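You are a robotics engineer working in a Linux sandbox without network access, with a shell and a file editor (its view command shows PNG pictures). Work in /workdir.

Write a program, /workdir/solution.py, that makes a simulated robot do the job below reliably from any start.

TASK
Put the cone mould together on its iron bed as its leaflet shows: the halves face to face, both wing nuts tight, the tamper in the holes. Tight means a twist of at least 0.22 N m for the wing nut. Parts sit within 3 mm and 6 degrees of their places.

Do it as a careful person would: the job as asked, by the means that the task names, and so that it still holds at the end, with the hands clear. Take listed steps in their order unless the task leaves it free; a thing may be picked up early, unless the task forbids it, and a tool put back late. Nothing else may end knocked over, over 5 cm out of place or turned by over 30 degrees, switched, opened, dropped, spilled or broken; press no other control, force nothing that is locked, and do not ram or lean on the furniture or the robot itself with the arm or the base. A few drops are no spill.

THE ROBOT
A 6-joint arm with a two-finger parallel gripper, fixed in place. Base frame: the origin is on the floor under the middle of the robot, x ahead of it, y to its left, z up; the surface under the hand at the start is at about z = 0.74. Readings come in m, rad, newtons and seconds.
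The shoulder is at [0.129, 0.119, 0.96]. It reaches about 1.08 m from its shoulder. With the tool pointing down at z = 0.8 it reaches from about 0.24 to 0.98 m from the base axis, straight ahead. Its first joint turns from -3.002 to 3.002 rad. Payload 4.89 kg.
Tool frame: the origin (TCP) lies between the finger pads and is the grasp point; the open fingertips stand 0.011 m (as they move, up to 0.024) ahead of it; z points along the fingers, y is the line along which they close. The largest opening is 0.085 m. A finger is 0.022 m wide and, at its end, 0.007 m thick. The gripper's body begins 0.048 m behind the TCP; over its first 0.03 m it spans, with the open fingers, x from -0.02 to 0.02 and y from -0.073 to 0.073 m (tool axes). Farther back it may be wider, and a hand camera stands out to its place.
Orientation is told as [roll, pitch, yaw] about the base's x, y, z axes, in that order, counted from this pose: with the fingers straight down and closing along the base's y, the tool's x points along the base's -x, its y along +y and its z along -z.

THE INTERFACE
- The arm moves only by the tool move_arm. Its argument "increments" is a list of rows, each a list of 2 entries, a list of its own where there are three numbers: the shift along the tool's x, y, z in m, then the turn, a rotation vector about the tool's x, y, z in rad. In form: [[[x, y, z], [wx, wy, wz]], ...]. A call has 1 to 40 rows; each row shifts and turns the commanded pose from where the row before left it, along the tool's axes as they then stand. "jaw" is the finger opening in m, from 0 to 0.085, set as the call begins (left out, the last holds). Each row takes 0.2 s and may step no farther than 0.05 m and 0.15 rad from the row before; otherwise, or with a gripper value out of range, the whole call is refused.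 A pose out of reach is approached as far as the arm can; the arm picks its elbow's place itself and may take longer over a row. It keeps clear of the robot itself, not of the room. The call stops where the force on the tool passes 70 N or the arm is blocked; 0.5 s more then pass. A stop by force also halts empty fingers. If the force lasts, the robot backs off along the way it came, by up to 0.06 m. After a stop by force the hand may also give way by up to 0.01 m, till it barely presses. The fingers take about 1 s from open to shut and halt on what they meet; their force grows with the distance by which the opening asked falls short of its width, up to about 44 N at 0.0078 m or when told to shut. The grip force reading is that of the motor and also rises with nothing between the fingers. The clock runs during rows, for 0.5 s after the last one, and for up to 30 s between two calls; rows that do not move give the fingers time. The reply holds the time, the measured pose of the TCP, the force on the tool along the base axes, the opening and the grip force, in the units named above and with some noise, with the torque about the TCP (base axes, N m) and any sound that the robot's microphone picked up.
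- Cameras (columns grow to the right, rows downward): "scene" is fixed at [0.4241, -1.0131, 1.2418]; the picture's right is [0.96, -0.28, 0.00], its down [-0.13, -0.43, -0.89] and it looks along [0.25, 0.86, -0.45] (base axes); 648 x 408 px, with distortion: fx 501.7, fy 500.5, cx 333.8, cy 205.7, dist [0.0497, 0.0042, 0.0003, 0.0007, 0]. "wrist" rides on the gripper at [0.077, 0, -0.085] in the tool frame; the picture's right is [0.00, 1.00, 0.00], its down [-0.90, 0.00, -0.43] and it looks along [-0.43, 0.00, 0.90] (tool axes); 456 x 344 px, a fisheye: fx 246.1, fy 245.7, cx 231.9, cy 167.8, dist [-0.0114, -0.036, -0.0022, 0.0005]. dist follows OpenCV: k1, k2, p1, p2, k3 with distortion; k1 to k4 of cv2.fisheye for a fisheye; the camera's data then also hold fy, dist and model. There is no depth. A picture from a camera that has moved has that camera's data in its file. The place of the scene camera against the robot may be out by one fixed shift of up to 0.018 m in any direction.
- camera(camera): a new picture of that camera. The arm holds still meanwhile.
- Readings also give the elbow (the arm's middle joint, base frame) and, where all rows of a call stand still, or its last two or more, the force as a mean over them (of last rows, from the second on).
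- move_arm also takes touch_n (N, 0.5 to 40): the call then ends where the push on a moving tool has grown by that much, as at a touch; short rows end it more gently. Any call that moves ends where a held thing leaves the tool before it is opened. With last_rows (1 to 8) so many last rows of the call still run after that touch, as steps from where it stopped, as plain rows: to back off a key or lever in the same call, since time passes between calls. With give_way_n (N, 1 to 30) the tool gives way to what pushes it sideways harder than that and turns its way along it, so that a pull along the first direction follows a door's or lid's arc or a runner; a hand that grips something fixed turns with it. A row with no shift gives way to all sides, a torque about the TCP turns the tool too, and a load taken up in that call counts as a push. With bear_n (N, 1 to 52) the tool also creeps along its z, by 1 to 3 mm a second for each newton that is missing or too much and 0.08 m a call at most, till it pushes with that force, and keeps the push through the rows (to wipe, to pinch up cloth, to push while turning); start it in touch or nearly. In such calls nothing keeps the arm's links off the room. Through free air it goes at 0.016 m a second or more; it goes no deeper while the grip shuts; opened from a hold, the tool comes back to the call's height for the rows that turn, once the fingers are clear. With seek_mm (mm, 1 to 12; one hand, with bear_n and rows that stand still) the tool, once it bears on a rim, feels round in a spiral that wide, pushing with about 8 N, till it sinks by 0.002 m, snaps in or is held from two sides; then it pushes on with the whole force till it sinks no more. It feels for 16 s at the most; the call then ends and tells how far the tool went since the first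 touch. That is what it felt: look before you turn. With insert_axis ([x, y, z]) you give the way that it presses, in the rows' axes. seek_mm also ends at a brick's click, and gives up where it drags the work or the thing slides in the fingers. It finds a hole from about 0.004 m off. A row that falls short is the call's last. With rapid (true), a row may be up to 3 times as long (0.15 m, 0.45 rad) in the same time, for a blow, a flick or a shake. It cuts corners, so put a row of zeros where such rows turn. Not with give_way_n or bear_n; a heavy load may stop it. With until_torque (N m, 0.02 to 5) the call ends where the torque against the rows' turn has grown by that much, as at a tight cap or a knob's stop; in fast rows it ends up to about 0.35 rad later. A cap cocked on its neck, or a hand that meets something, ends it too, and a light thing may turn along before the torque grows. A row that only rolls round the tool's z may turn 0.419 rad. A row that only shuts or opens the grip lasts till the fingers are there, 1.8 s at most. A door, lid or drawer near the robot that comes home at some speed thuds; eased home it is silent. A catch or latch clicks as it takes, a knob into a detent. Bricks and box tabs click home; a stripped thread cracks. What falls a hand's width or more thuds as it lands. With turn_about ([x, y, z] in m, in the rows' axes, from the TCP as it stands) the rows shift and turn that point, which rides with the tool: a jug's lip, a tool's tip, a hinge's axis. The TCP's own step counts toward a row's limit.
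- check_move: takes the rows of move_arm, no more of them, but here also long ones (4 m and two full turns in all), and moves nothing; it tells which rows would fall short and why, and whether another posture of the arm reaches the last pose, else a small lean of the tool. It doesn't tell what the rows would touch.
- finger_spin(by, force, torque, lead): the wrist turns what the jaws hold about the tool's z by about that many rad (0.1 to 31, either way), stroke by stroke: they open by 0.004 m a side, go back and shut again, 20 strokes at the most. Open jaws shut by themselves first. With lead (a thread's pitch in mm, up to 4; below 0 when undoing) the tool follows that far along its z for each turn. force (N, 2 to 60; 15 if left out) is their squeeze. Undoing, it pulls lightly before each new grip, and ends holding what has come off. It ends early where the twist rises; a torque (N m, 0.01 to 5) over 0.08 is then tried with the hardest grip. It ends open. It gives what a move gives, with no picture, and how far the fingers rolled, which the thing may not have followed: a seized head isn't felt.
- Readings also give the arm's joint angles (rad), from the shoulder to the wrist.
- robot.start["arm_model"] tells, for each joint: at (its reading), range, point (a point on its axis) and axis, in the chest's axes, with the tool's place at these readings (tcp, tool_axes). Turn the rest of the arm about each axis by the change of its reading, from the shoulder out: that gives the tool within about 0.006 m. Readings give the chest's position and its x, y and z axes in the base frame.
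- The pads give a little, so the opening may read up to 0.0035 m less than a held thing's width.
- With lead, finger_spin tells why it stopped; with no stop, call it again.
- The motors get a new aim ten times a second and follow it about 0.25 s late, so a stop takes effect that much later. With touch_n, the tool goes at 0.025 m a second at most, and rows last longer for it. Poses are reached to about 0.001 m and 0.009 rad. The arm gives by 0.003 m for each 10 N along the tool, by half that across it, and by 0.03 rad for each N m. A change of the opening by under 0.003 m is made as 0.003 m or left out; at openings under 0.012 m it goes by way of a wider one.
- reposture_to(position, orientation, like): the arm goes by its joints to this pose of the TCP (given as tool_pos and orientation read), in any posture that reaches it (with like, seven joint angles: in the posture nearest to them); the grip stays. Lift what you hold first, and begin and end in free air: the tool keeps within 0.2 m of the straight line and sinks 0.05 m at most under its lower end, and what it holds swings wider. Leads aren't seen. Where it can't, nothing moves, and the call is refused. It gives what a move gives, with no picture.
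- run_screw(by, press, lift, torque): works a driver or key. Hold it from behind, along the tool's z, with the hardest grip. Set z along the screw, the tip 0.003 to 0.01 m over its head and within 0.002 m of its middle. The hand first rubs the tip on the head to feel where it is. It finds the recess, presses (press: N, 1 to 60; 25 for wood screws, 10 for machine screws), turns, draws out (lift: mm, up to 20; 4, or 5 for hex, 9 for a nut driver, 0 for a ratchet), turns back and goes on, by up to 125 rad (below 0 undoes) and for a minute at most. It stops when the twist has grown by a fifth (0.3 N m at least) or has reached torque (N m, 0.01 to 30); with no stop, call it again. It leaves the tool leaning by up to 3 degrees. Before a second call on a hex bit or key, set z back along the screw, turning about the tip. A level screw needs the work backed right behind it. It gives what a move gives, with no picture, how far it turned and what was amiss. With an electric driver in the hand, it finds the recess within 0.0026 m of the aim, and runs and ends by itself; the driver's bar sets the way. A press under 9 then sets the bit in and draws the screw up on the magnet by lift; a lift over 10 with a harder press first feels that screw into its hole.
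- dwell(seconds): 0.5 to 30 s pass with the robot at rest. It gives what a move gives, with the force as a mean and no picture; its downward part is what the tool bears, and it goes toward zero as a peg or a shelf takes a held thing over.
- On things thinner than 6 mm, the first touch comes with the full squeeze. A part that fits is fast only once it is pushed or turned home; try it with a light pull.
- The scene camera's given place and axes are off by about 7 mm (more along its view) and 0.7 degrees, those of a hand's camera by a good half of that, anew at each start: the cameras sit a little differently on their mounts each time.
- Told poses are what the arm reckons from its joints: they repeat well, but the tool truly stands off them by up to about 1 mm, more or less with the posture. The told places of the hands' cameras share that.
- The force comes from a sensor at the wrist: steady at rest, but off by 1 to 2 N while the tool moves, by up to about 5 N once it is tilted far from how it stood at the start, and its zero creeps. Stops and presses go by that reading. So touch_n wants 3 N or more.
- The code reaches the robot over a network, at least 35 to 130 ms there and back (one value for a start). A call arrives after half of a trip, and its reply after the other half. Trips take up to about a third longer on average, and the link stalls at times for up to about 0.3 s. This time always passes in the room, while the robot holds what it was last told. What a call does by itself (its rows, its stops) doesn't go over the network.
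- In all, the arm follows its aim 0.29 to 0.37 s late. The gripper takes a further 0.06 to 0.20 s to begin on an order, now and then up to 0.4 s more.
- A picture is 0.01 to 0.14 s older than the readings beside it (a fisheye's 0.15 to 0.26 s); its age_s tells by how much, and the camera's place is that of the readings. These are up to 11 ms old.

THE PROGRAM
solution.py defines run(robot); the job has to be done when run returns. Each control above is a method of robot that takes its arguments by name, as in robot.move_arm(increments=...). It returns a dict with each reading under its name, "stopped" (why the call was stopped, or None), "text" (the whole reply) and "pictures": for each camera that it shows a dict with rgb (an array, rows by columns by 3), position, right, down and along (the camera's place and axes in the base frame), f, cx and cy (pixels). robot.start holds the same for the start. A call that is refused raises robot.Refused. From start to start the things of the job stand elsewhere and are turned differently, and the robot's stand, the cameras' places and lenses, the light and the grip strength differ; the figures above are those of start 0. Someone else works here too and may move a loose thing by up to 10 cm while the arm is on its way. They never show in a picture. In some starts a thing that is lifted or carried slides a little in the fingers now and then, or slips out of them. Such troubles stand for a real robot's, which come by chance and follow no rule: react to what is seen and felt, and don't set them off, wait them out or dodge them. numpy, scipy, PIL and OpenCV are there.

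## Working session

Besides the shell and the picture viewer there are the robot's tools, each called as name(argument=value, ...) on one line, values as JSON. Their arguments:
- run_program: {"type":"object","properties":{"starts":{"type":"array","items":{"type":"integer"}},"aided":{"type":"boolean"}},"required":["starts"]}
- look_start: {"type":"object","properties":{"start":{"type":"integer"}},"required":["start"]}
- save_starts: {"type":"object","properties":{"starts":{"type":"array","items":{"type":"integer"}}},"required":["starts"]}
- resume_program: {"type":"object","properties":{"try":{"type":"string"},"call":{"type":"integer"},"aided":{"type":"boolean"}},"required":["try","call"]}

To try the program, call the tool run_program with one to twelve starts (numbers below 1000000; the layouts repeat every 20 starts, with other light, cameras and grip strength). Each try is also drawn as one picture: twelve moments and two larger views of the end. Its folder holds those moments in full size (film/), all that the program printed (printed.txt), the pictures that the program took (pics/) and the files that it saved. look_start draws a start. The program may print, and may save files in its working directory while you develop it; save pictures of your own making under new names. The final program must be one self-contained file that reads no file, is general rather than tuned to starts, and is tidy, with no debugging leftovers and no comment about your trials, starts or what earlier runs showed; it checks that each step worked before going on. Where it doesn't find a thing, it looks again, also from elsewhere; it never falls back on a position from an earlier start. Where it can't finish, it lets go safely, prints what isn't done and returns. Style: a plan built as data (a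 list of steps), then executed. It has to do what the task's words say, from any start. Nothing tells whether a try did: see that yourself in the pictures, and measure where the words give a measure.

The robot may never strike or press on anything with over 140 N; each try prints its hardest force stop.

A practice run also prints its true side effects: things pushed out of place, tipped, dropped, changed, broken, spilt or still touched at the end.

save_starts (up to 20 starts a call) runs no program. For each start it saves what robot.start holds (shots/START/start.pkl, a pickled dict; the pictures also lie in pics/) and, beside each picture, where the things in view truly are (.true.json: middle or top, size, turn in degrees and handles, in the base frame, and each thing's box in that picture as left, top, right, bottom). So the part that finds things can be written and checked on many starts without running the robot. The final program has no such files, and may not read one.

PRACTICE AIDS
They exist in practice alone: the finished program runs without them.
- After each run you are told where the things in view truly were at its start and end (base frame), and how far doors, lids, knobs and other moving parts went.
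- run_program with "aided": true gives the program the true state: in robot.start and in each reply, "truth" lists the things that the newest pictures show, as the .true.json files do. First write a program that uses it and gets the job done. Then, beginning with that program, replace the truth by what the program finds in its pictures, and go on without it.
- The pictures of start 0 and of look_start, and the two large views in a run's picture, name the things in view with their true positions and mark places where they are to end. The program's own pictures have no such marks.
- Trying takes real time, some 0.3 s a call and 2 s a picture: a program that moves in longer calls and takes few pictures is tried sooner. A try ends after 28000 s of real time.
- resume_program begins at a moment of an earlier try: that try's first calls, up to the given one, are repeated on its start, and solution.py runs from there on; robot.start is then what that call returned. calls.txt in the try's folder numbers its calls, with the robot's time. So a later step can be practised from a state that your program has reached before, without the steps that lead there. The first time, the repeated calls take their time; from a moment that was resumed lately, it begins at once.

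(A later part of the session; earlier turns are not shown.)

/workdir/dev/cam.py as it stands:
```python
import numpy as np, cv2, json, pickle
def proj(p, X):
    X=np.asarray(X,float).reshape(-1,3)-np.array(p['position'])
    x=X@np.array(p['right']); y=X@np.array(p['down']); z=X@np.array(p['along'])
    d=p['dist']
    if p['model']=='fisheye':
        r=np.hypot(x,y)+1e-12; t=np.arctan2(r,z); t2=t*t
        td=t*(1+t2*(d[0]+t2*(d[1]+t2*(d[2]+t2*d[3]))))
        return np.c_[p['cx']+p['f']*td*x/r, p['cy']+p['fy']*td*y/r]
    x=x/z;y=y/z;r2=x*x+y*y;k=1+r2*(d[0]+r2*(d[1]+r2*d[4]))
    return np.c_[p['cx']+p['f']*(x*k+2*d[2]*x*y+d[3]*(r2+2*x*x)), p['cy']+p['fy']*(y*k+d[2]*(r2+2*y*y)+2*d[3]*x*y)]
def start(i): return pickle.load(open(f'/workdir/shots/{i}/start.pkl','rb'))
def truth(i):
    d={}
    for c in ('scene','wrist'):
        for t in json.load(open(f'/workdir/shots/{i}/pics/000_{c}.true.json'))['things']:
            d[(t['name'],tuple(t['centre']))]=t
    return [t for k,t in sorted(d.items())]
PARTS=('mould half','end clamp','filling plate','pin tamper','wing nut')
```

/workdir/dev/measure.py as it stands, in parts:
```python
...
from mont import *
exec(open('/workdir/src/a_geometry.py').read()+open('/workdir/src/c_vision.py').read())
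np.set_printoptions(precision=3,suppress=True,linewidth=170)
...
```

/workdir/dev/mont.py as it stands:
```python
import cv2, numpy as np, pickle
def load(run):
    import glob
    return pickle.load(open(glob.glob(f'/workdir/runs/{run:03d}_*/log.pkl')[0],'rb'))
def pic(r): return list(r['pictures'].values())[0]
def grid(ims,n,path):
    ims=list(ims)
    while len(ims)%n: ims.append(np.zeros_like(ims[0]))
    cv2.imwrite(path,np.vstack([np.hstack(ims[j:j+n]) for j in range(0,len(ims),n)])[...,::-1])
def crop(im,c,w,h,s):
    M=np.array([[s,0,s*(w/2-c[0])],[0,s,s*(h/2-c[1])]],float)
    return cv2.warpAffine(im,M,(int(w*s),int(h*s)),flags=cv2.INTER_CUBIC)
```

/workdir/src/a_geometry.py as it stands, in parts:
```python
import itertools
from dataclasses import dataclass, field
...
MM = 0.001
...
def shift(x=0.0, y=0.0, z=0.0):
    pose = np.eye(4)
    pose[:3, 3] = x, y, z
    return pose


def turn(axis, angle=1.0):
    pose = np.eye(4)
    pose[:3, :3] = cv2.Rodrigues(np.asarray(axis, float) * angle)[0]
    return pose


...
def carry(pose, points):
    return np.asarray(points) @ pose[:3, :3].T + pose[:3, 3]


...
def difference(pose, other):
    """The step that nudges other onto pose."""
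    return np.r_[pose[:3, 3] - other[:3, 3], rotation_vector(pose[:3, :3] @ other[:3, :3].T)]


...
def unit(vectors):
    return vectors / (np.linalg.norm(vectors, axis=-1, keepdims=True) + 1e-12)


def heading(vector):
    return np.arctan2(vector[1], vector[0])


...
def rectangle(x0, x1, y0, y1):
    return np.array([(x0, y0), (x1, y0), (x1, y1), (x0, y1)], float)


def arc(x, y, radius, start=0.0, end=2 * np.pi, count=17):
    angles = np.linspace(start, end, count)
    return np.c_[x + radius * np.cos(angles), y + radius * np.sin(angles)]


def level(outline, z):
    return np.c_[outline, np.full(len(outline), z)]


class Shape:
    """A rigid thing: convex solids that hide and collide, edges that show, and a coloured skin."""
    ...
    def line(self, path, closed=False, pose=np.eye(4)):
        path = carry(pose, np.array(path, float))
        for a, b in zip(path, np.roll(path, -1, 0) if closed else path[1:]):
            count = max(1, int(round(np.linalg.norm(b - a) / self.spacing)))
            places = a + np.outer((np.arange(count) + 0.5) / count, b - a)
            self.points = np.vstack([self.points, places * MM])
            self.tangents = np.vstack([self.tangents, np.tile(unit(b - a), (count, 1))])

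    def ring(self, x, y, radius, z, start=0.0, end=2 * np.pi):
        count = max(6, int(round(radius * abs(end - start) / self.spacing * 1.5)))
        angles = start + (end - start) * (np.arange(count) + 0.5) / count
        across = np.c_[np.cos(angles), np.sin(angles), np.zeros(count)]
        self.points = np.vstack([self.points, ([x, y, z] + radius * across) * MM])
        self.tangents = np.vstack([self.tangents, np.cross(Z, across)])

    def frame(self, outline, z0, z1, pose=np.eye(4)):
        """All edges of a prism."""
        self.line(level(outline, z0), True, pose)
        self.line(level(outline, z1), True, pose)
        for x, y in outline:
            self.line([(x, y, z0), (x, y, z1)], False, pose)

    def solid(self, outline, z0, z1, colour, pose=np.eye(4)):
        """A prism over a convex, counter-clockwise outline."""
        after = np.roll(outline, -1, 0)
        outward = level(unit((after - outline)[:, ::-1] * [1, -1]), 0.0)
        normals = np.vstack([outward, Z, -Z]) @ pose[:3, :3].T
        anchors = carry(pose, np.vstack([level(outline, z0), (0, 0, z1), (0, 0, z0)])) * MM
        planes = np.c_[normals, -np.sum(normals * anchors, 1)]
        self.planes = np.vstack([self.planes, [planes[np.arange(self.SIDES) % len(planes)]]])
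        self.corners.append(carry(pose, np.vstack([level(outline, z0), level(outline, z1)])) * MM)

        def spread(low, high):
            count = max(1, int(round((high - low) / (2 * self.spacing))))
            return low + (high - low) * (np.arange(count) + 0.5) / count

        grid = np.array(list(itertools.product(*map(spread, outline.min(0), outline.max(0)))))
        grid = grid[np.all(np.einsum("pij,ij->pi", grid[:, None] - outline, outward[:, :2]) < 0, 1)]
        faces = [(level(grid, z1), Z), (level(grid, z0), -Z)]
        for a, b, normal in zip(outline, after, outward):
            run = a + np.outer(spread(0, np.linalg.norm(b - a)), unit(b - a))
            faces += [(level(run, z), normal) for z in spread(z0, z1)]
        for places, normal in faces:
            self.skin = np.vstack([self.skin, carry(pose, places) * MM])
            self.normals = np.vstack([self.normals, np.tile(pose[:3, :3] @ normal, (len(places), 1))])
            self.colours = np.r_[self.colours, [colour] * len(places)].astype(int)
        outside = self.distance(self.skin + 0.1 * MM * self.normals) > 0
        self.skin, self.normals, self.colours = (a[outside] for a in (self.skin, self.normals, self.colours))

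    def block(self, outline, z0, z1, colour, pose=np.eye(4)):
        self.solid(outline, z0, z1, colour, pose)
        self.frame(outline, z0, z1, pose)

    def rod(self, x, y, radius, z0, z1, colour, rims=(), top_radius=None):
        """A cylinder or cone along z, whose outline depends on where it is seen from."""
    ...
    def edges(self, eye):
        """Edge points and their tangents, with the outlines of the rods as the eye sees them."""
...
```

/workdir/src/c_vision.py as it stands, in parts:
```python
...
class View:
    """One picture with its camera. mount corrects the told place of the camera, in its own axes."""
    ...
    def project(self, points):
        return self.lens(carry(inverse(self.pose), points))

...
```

```bash
cd /workdir; cat > src/b_models.py <<'E'


# ------------------------------------------------------------------ the things of the job

TABLE, RED, BRASS, WALNUT, PINE, IRON, STEEL, PAPER = range(8)
HOLES = (-37.5, -12.5, 12.5, 37.5)
STUD_X, STUD_TOP = 88.0, 83.5
POCKET_FLOOR, BED_TOP, MOULD_TOP, PLATE_TOP, REST_TOP = 14.0, 20.0, 60.0, 70.0, 42.5
HALF_TURN = turn(Z, np.pi)


def bed_shape():
    """Origin on the table under its middle, x along it."""
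    shape = Shape(3.0)
    outline = rectangle(-107.7, 107.7, -35.7, 35.7)
    shape.solid(outline, 0, POCKET_FLOOR, IRON)
    for side in (np.eye(4), HALF_TURN):
        shape.solid(rectangle(58, 107.7, -35.7, 35.7), 0, BED_TOP - 0.5, IRON, side)
        shape.solid(rectangle(-58, 58, 18, 35.7), 0, BED_TOP - 0.5, IRON, side)
        shape.solid(rectangle(-12, 12, 35.7, 58), 0, 4.2, IRON, side)
        shape.solid(rectangle(-4, 4, 44, 52), 4.2, 7, STEEL, side)
        shape.line(level([(-12, 36), (-12, 58), (12, 58), (12, 36)], 4.2), False, side)
    shape.line(level(rectangle(-107.9, 107.9, -35.9, 35.9), 0.7), True)
    shape.line(level(rectangle(-107.8, 107.8, -35.8, 35.8), BED_TOP - 0.7), True)
    shape.line(level(rectangle(-58, 58, -18, 18), BED_TOP - 0.2), True)
    for x in (-STUD_X, STUD_X):
        shape.rod(x, 0, 3.9, BED_TOP, MOULD_TOP, IRON)
        shape.rod(x, 0, 4.0, MOULD_TOP, STUD_TOP - 1, STEEL)
        shape.ring(x, 0, 3.2, STUD_TOP)
    return shape


def rest_shape():
    """The tamper's wooden rest: two posts on a sole."""
    shape = Shape()
    shape.block(rectangle(-50.2, 50.2, -19.8, 19.8), 0, 4.5, PINE)
    for side in (np.eye(4), HALF_TURN):
        shape.block(rectangle(50.2, 61.7, -19.8, 19.8), 0, REST_TOP, PINE, side)
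    return shape


def half_shape():
    """Origin at the foot of the grooved face, y into the metal."""
    shape = Shape()
    outline = rectangle(-56, 56, 0, 16)
    shape.solid(outline, 0, 46, BRASS)
    shape.line(level(outline, 0), True)
    shape.line(level([(-56, 0), (-56, 16), (56, 16), (56, 0)], 46))
    for x, y in outline:
        shape.line([(x, y, 0), (x, y, 46)])
    lands = [-56] + [x + side for x in HOLES for side in (-9, 9)] + [56]
    for start, end in zip(lands[::2], lands[1::2]):
        shape.line([(start, 0, 46), (end, 0, 46)])
    for x in HOLES:
        shape.ring(x, 0, 9, 46, 0, np.pi)
        shape.line([(x - 9, 0, 46), (x - 1, 0, 6)])
        shape.line([(x + 9, 0, 46), (x + 1, 0, 6)])
    return shape


def clamp_shape():
    """Origin at the foot of its hole; the jaws point along -x."""
    shape = Shape()
    shape.solid(rectangle(-31.7, 12.5, -23.8, 23.8), 0, 34, RED)
    shape.solid(rectangle(-43.6, -31.7, 16.5, 23.8), 0, 34, RED)
    shape.solid(rectangle(-43.6, -31.7, -23.8, -16.5), 0, 34, RED)
    shape.frame(np.array([(12.5, -23.8), (12.5, 23.8), (-43.6, 23.8), (-43.6, 16.5), (-31.7, 16.5),
                          (-31.7, -16.5), (-43.6, -16.5), (-43.6, -23.8)]), 0.2, 33.8)
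    for z in (0, 34):
        shape.ring(0, 0, 4.3, z)
    return shape


def plate_shape():
    """Origin in the middle of its underside."""
    shape = Shape()
    outline = rectangle(-101.7, 101.7, -20.9, 20.9)
    shape.solid(outline, 0, 9.7, STEEL)
    shape.frame(outline, 0.3, 9.5)
    for x, radius in [(-STUD_X, 4.5), (STUD_X, 4.5)] + [(x, 9.5) for x in HOLES]:
        shape.ring(x, 0, radius, 9.7)
        shape.ring(x, 0, radius, 0)
        metal = np.hypot(shape.skin[:, 0] - x * MM, shape.skin[:, 1]) > (radius + 1) * MM
        shape.skin, shape.normals, shape.colours = shape.skin[metal], shape.normals[metal], shape.colours[metal]
    return shape


def nut_shape():
    """Origin in the middle of its seat, wings along x."""
    shape = Shape(1.2)
    shape.rod(0, 0, 8.3, 0, 11.2, STEEL, rims=(0, 11.2), top_radius=7.9)
    wing = np.array([(8.1, 2.6), (16.1, 5.3), (19.5, 17.8), (18.6, 20.3), (15.7, 21.7), (13.1, 21.5),
                     (11.0, 19.9), (6.4, 11.1)])
    for side in (np.eye(4), HALF_TURN):
        upright = side @ turn(X, np.pi / 2)
        shape.solid(wing, -1.2, 1.2, STEEL, upright)
        for z in (-1.0, 1.0):
            shape.line(level(wing, z), False, upright)
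    for z in (0, 11.2):
        shape.ring(0, 0, 3.8, z)
    return shape


def tamper_shape():
    """Origin in the middle of the bar's underside; the pins point along -z."""
    shape = Shape()
    shape.solid(rectangle(-60.7, 60.7, -8.5, 8.5), 0, 17.7, WALNUT)
    shape.frame(rectangle(-60.7, 60.7, -8.3, 8.3), 0.3, 17.5)
    for x in HOLES:
        shape.rod(x, 0, 8.6, -9, 0, STEEL, rims=(-9,))
        shape.rod(x, 0, 0.9, -34, -9, STEEL, rims=(-34,), top_radius=1.6)
    return shape


# ------------------------------------------------------------------ the hand

CAMERA = np.array([[0, -0.9026, -0.4305, 0.077], [1, 0, 0, 0], [0, -0.4305, 0.9026, -0.0845], [0, 0, 0, 1]])
DOWN = turn(Y, np.pi)
WIDEST = 0.085


def tip_depth(opening):
    """How far the fingertips stand ahead of the TCP; they swing on links."""
    return np.sqrt(0.0575 ** 2 - (opening / 2 - 0.0057) ** 2) - 0.033


@functools.lru_cache(maxsize=None)
def hand_shape(opening_mm):
    """Fingers, body, camera and wrist in the tool frame. Only the pads have edges."""
    shape = Shape(2.0)
    inner, tip = opening_mm / 2, tip_depth(opening_mm * MM) / MM
    swing = 0.8 * (1 - opening_mm / 85) - 0.13
    elbow = 30.6 + 31.8 * np.cos(swing), -83.5 + 31.8 * np.sin(swing)
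    links = np.float32([(inner + 1, tip - 39), (inner + 14, tip - 38), (inner + 32, tip - 47),
                        (elbow[0] + 8, elbow[1] + 4), (elbow[0] + 6, -97), (7, -97), (7, -75)])
    links = cv2.convexHull(links)[:, 0].astype(float)
    sideways = np.array([[0, 0, 1, 0], [1, 0, 0, 0], [0, 1, 0, 0], [0, 0, 0, 1.0]])
    for side in (np.eye(4), HALF_TURN):
        shape.solid(rectangle(-11, 11, inner, inner + 6.7), tip - 37.4, tip, None, side)
        shape.solid(rectangle(-7.5, 7.5, inner + 6.7, inner + 13.5), tip - 40, tip - 5, None, side)
        shape.solid(links, -19.5, 19.5, None, side @ sideways)
    shape.solid(rectangle(-20, 20, -25, 25), -80, -65, None)
    shape.solid(arc(0, 0, 40, count=13)[:-1], -150, -78, None)
    shape.solid(arc(0, 0, 48, count=13)[:-1], -300, -150, None)
    shape.solid(rectangle(-59, -30, -18, 18), -135, -78, None)
    shape.solid(rectangle(-14, 14, -14, 14), -26, 0, None, CAMERA * [[1, 1, 1, 1 / MM]])
    shape.solid(rectangle(30, 80, -6, 6), -125, -95, None)
    return shape


def pads_shape(opening):
    """The edges of the finger pads that the wrist camera sees sharply."""
    shape = Shape(1.5)
    inner, tip = opening / MM / 2 + 0.2, tip_depth(opening) / MM + 0.3
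    for side in (1, -1):
        near, far = side * inner, side * (inner + 6.6)
        shape.line([(11, far, tip - 5), (11, far, tip - 35)])
        shape.line([(11, far, tip - 37.3), (11, near, tip - 37.3)])
        shape.line([(-11, near, tip - 5), (-11, near, tip - 35)])
        shape.line([(-7, near, tip), (7, near, tip)])
    return shape


class Arm:
    """Closed-form kinematics, for the posture that the arm starts in."""

    def __init__(self, start):
        model = start["arm_model"]
        used = [0, 1, 3, 4, 5, 6]
        self.zero = np.array(model["at"])[used]
        self.limits = np.array(model["range"])[used]
        self.points = np.array(model["point"])[used] + start["chest position"]
        self.axes = unit(np.array(model["axis"])[used])
        self.home = np.eye(4)
        self.home[:3, :3] = Rotation.from_matrix(np.transpose(model["tool_axes"])).as_matrix()
        self.home[:3, 3] = np.array(model["tcp"]) + start["chest position"]
        self.offset = (self.points[5] - self.points[0]) @ self.axes[1]
        self.upper, self.fore, self.link = (np.linalg.norm(np.cross(self.points[b] - self.points[a], self.axes[1]))
                                            for a, b in ((1, 2), (2, 3), (3, 5)))
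        self.tool_length = np.linalg.norm(self.home[:3, 3] - self.points[5])

    def forward(self, joints):
        pose = np.eye(4)
        for point, axis, angle in zip(self.points, self.axes, joints - self.zero):
            pose = pose @ shift(*point) @ turn(axis, angle) @ shift(*-point)
        return pose @ self.home

    def solve(self, pose):
        """Joint angles and the wrist's joints for a pose, or None where it is not well within reach."""
        along = pose[:3, 2]
        wrist = pose[:3, 3] - self.tool_length * along - self.points[0]
        pan = heading(wrist) - np.arcsin(min(1.0, self.offset / np.hypot(*wrist[:2])))
        out, side = np.array([np.cos(pan), np.sin(pan), 0]), np.array([-np.sin(pan), np.cos(pan), 0])
        link = unit(np.cross(along, side))
        first = wrist - self.link * link
        span = np.hypot(first @ out, first[2])
        cosine = (span ** 2 - self.upper ** 2 - self.fore ** 2) / (2 * self.upper * self.fore)
        if abs(cosine) > np.cos(0.2) or abs(along @ side) > 0.93:
            return None
        bend = np.arccos(cosine)
        lift = np.arctan2(first @ out, first[2]) - np.arctan2(self.fore * np.sin(bend),
                                                                self.upper + self.fore * np.cos(bend))
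        pitch = np.arctan2(-link[2], link @ out)
        roll = np.arctan2(pose[:3, 0] @ np.cross(along, -link), -pose[:3, 0] @ link)
        joints = np.array([pan, lift, bend, lift + bend - pitch, np.arccos(along @ side), roll])
        if np.any(joints < self.limits[:, 0] + 0.03) or np.any(joints > self.limits[:, 1] - 0.1):
            return None
        return joints, self.points[0] + np.array([wrist, first, first - 0.127 * side])
E
python3 - <<'E'
import re
s=open('/workdir/src/a_geometry.py').read()
s=s.replace("import itertools","import functools\nimport itertools")
s=s.replace('''        self.corners.append(carry(pose, np.vstack([level(outline, z0), level(outline, z1)])) * MM)
''','''        self.corners.append(carry(pose, np.vstack([level(outline, z0), level(outline, z1)])) * MM)
        if colour is None:
            return
''').replace("A prism over a convex, counter-clockwise outline.","A prism over a convex, counter-clockwise outline. Without a colour it has no skin.")
open('/workdir/src/a_geometry.py','w').write(s)
s=open('/workdir/src/b_models.py').read()
s=s.replace("CAMERA * [[1, 1, 1, 1 / MM]])","shift(*CAMERA[:3, 3] * (1 / MM - 1)) @ CAMERA)")
open('/workdir/src/b_models.py','w').write(s)
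E
cat > dev/t.py <<'E'
import sys; sys.path.insert(0,'/workdir/dev')
from mont import *
import cam
exec(''.join(open('/workdir/src/'+f).read() for f in ('a_geometry.py','b_models.py','c_vision.py')))
np.set_printoptions(precision=3,suppress=True,linewidth=170)
from base import pose
def P(e):
    p,R=pose(e); T=np.eye(4);T[:3,:3]=R;T[:3,3]=p; return T
arm=Arm(cam.start(0)); print(arm.offset,arm.upper,arm.fore,arm.link,arm.tool_length)
L=load(4)
for e in L[17:40:3]:
    q=np.array(e['state']['joint angles'])[[0,1,3,4,5,6]]; r=arm.solve(P(e['state']))
    print(None if r is None else r[0]-q, difference(arm.forward(q),P(e['state']))*1000)
ims=[]
for k in (7,2,5):
    e=L[k]; v=View(pic(e),np.eye(4)); T=P(e['state']); S=hand_shape(round(e['state']['width']*1000))
    c=v.project(carry(T,[[0,0,-0.07]]))[0]; im=crop(v.picture['rgb'],c,220,300,2.5); im=(255*(im/255)**0.6).astype(np.uint8)
    for cs in S.corners:
        q=(v.project(carry(T,cs))-c+[110,150])*2.5
        cv2.polylines(im,[cv2.convexHull(np.rint(q).astype(np.int32))],True,(255,0,255),1,cv2.LINE_AA)
    ims.append(im)
grid(ims,3,'/workdir/v/a.png')
E
python3 dev/t.py
```

```text
0.1339043369341453 0.4250018633789272 0.39200390836458043 0.1414561111804371 0.14200003521126336
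[-0.001  0.013  0.261  0.273 -0.001  0.   ] [ 0.537  0.579  1.274 -1.209 -0.485  0.919]
[ 0.     0.021  0.248  0.268  0.001 -0.001] [-0.124  0.176  0.116  0.186 -0.707 -1.087]
[ 0.    -0.003  0.281  0.278 -0.001  0.   ] [-0.206 -0.55   0.05  -1.236  0.161 -0.099]
[-0.003  0.066  0.194  0.26  -0.    -0.003] [ 0.04  -0.612 -0.057 -0.61  -0.492 -0.323]
[-0.003  0.062  0.199  0.259  0.001 -0.004] [ 0.368  0.111 -0.185  0.176 -1.277 -0.213]
[0.056 0.262 0.07  0.348 0.006 0.057] [-0.21  -0.461 -0.344  0.504  1.659 -0.788]
[-0.023 -0.053  0.347  0.297  0.007 -0.022] [ 0.17  -0.5    0.677 -0.331 -0.029  0.692]
[-0.003  0.037  0.216  0.255 -0.002  0.   ] [ 0.23   0.52  -0.344  0.054  2.137  2.695]
```

View /workdir/v/a.png

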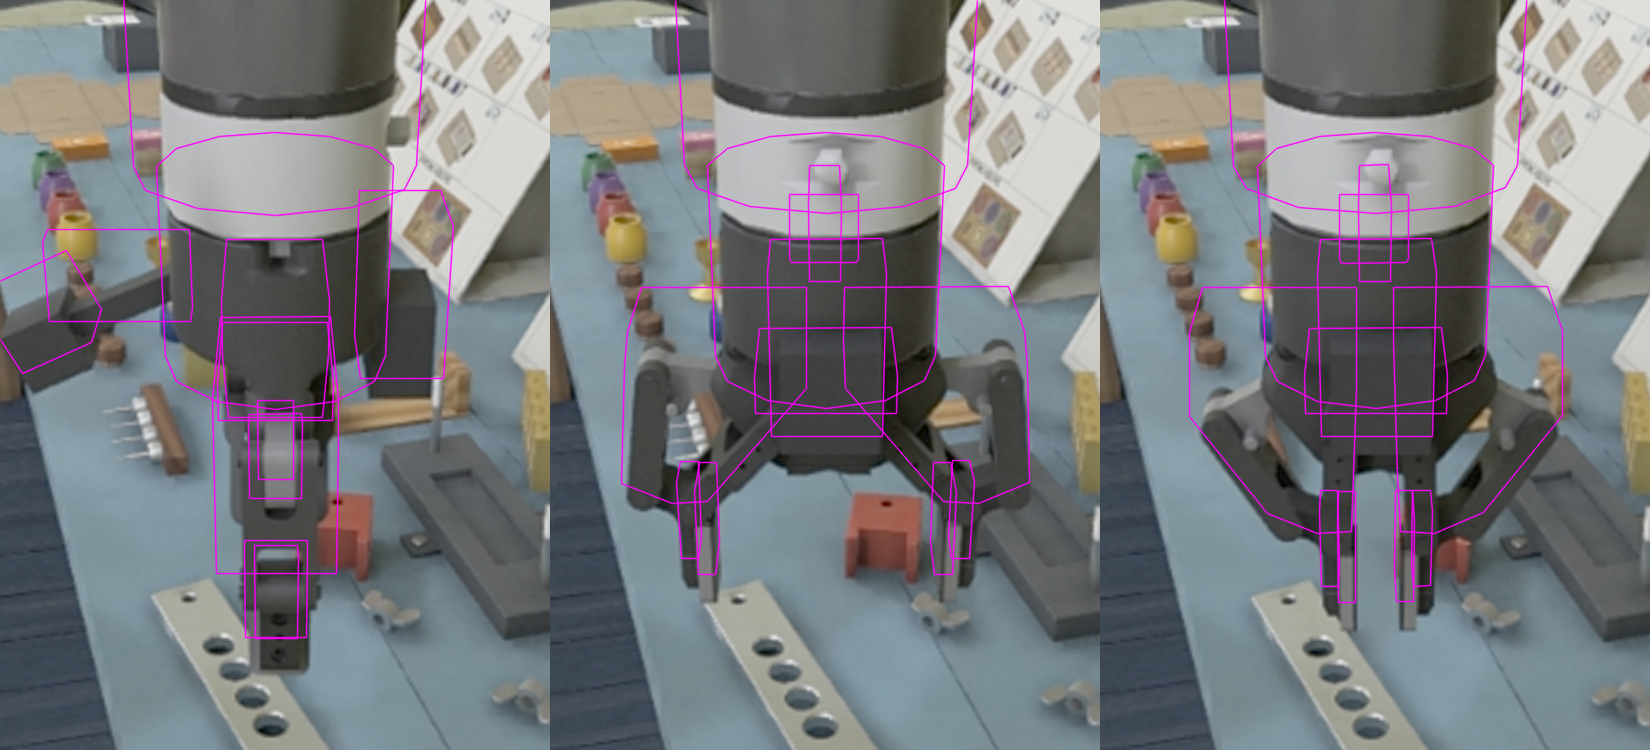

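```bash
cd /workdir; ls; ls src dev runs; cat src/a_geometry.py
```

```text
dev
pics
runs
shots
solution.py
src
start0
v
dev:
base.py
cam.py
measure.py
measure2.py
mont.py
mount0.pkl
t.py
tri.py

runs:
002_start0
003_start0
004_start0
005_start0

src:
a_geometry.py
b_models.py
c_vision.py
import functools
import itertools
from dataclasses import dataclass, field

import cv2
import numpy as np
from scipy import ndimage
from scipy.spatial.transform import Rotation

MM = 0.001
X, Y, Z = np.eye(3)


# ------------------------------------------------------------------ poses (4 x 4 matrices)

def shift(x=0.0, y=0.0, z=0.0):
    pose = np.eye(4)
    pose[:3, 3] = x, y, z
    return pose


def turn(axis, angle=1.0):
    pose = np.eye(4)
    pose[:3, :3] = cv2.Rodrigues(np.asarray(axis, float) * angle)[0]
    return pose


def inverse(pose):
    back = np.eye(4)
    back[:3, :3] = pose[:3, :3].T
    back[:3, 3] = -pose[:3, :3].T @ pose[:3, 3]
    return back


def carry(pose, points):
    return np.asarray(points) @ pose[:3, :3].T + pose[:3, 3]


def rotation_vector(matrix):
    return Rotation.from_matrix(matrix[:3, :3]).as_rotvec()


def nudged(pose, step):
    """The pose shifted by step[:3] and turned about its own origin by step[3:], in outer axes."""
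    new = turn(step[3:]) @ pose
    new[:3, 3] = pose[:3, 3] + step[:3]
    return new


def difference(pose, other):
    """The step that nudges other onto pose."""
    return np.r_[pose[:3, 3] - other[:3, 3], rotation_vector(pose[:3, :3] @ other[:3, :3].T)]


def apart(pose, other):
    step = difference(pose, other)
    return np.linalg.norm(step[:3]), np.linalg.norm(step[3:])


def unit(vectors):
    return vectors / (np.linalg.norm(vectors, axis=-1, keepdims=True) + 1e-12)


def heading(vector):
    return np.arctan2(vector[1], vector[0])


# ------------------------------------------------------------------ shapes (drawn in mm, kept in m)

def rectangle(x0, x1, y0, y1):
    return np.array([(x0, y0), (x1, y0), (x1, y1), (x0, y1)], float)


def arc(x, y, radius, start=0.0, end=2 * np.pi, count=17):
    angles = np.linspace(start, end, count)
    return np.c_[x + radius * np.cos(angles), y + radius * np.sin(angles)]


def level(outline, z):
    return np.c_[outline, np.full(len(outline), z)]


class Shape:
    """A rigid thing: convex solids that hide and collide, edges that show, and a coloured skin."""

    SIDES = 14

    def __init__(self, spacing=2.0):
        self.spacing = spacing
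        self.planes = np.zeros((0, self.SIDES, 4))
        self.corners = []
        self.points, self.tangents = np.zeros((0, 3)), np.zeros((0, 3))
        self.rounds = []
        self.skin, self.normals, self.colours = np.zeros((0, 3)), np.zeros((0, 3)), np.zeros(0, int)

    def line(self, path, closed=False, pose=np.eye(4)):
        path = carry(pose, np.array(path, float))
        for a, b in zip(path, np.roll(path, -1, 0) if closed else path[1:]):
            count = max(1, int(round(np.linalg.norm(b - a) / self.spacing)))
            places = a + np.outer((np.arange(count) + 0.5) / count, b - a)
            self.points = np.vstack([self.points, places * MM])
            self.tangents = np.vstack([self.tangents, np.tile(unit(b - a), (count, 1))])

    def ring(self, x, y, radius, z, start=0.0, end=2 * np.pi):
        count = max(6, int(round(radius * abs(end - start) / self.spacing * 1.5)))
        angles = start + (end - start) * (np.arange(count) + 0.5) / count
        across = np.c_[np.cos(angles), np.sin(angles), np.zeros(count)]
        self.points = np.vstack([self.points, ([x, y, z] + radius * across) * MM])
        self.tangents = np.vstack([self.tangents, np.cross(Z, across)])

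    def frame(self, outline, z0, z1, pose=np.eye(4)):
        """All edges of a prism."""
        self.line(level(outline, z0), True, pose)
        self.line(level(outline, z1), True, pose)
        for x, y in outline:
            self.line([(x, y, z0), (x, y, z1)], False, pose)

    def solid(self, outline, z0, z1, colour, pose=np.eye(4)):
        """A prism over a convex, counter-clockwise outline. Without a colour it has no skin."""
        after = np.roll(outline, -1, 0)
        outward = level(unit((after - outline)[:, ::-1] * [1, -1]), 0.0)
        normals = np.vstack([outward, Z, -Z]) @ pose[:3, :3].T
        anchors = carry(pose, np.vstack([level(outline, z0), (0, 0, z1), (0, 0, z0)])) * MM
        planes = np.c_[normals, -np.sum(normals * anchors, 1)]
        self.planes = np.vstack([self.planes, [planes[np.arange(self.SIDES) % len(planes)]]])
        self.corners.append(carry(pose, np.vstack([level(outline, z0), level(outline, z1)])) * MM)
        if colour is None:
            return

        def spread(low, high):
            count = max(1, int(round((high - low) / (2 * self.spacing))))
            return low + (high - low) * (np.arange(count) + 0.5) / count

        grid = np.array(list(itertools.product(*map(spread, outline.min(0), outline.max(0)))))
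        grid = grid[np.all(np.einsum("pij,ij->pi", grid[:, None] - outline, outward[:, :2]) < 0, 1)]
        faces = [(level(grid, z1), Z), (level(grid, z0), -Z)]
        for a, b, normal in zip(outline, after, outward):
            run = a + np.outer(spread(0, np.linalg.norm(b - a)), unit(b - a))
            faces += [(level(run, z), normal) for z in spread(z0, z1)]
        for places, normal in faces:
            self.skin = np.vstack([self.skin, carry(pose, places) * MM])
            self.normals = np.vstack([self.normals, np.tile(pose[:3, :3] @ normal, (len(places), 1))])
            self.colours = np.r_[self.colours, [colour] * len(places)].astype(int)
        outside = self.distance(self.skin + 0.1 * MM * self.normals) > 0
        self.skin, self.normals, self.colours = (a[outside] for a in (self.skin, self.normals, self.colours))

    def block(self, outline, z0, z1, colour, pose=np.eye(4)):
        self.solid(outline, z0, z1, colour, pose)
        self.frame(outline, z0, z1, pose)

    def rod(self, x, y, radius, z0, z1, colour, rims=(), top_radius=None):
        """A cylinder or cone along z, whose outline depends on where it is seen from."""
        top_radius = radius if top_radius is None else top_radius
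        self.solid(arc(x, y, min(radius, top_radius), count=13)[:-1], z0, z1, colour)
        count = max(2, int(round((z1 - z0) / self.spacing)))
        for share in (np.arange(count) + 0.5) / count:
            self.rounds.append(np.array([x, y, z0 + share * (z1 - z0), radius + share * (top_radius - radius)]) * MM)
        for z in rims:
            self.ring(x, y, radius if z == z0 else top_radius, z)

    def distance(self, points):
        """Distance from the nearest solid, negative inside and too small near corners."""
        heights = points @ self.planes[..., :3].reshape(-1, 3).T + self.planes[..., 3].ravel()
        return heights.reshape(len(points), -1, self.SIDES).max(2).min(1)

    def hides(self, eye, points, grown=-0.25 * MM):
        """Which points lie behind a solid, seen from the eye."""
        normals, offsets = self.planes[..., :3], self.planes[..., 3] - grown
        start = normals @ eye + offsets
        rate = ((points - eye) @ normals.reshape(-1, 3).T).reshape(len(points), *start.shape)
        crossing = -start / np.where(np.abs(rate) < 1e-12, 1e-12, rate)
        enter = np.where(rate < 0, crossing, 0.0).max(2)
        leave = np.where(rate >= 0, crossing, 1.0).min(2)
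        return np.any(np.maximum(enter, 0.0) < np.minimum(leave, 1.0), 1)

    def edges(self, eye):
        """Edge points and their tangents, with the outlines of the rods as the eye sees them."""
        if not self.rounds:
            return self.points, self.tangents
        centres, radii = np.array(self.rounds)[:, :3], np.array(self.rounds)[:, 3:]
        toward = (eye - centres) * [1, 1, 0]
        near = np.clip(radii / (np.linalg.norm(toward, axis=1, keepdims=True) + 1e-9), 0, 1)
        toward = unit(toward)
        sides = [centres + radii * (near * toward + sign * np.sqrt(1 - near ** 2) * np.cross(Z, toward))
                 for sign in (1, -1)]
        return np.vstack([self.points] + sides), np.vstack([self.tangents, np.tile(Z, (2 * len(centres), 1))])
```

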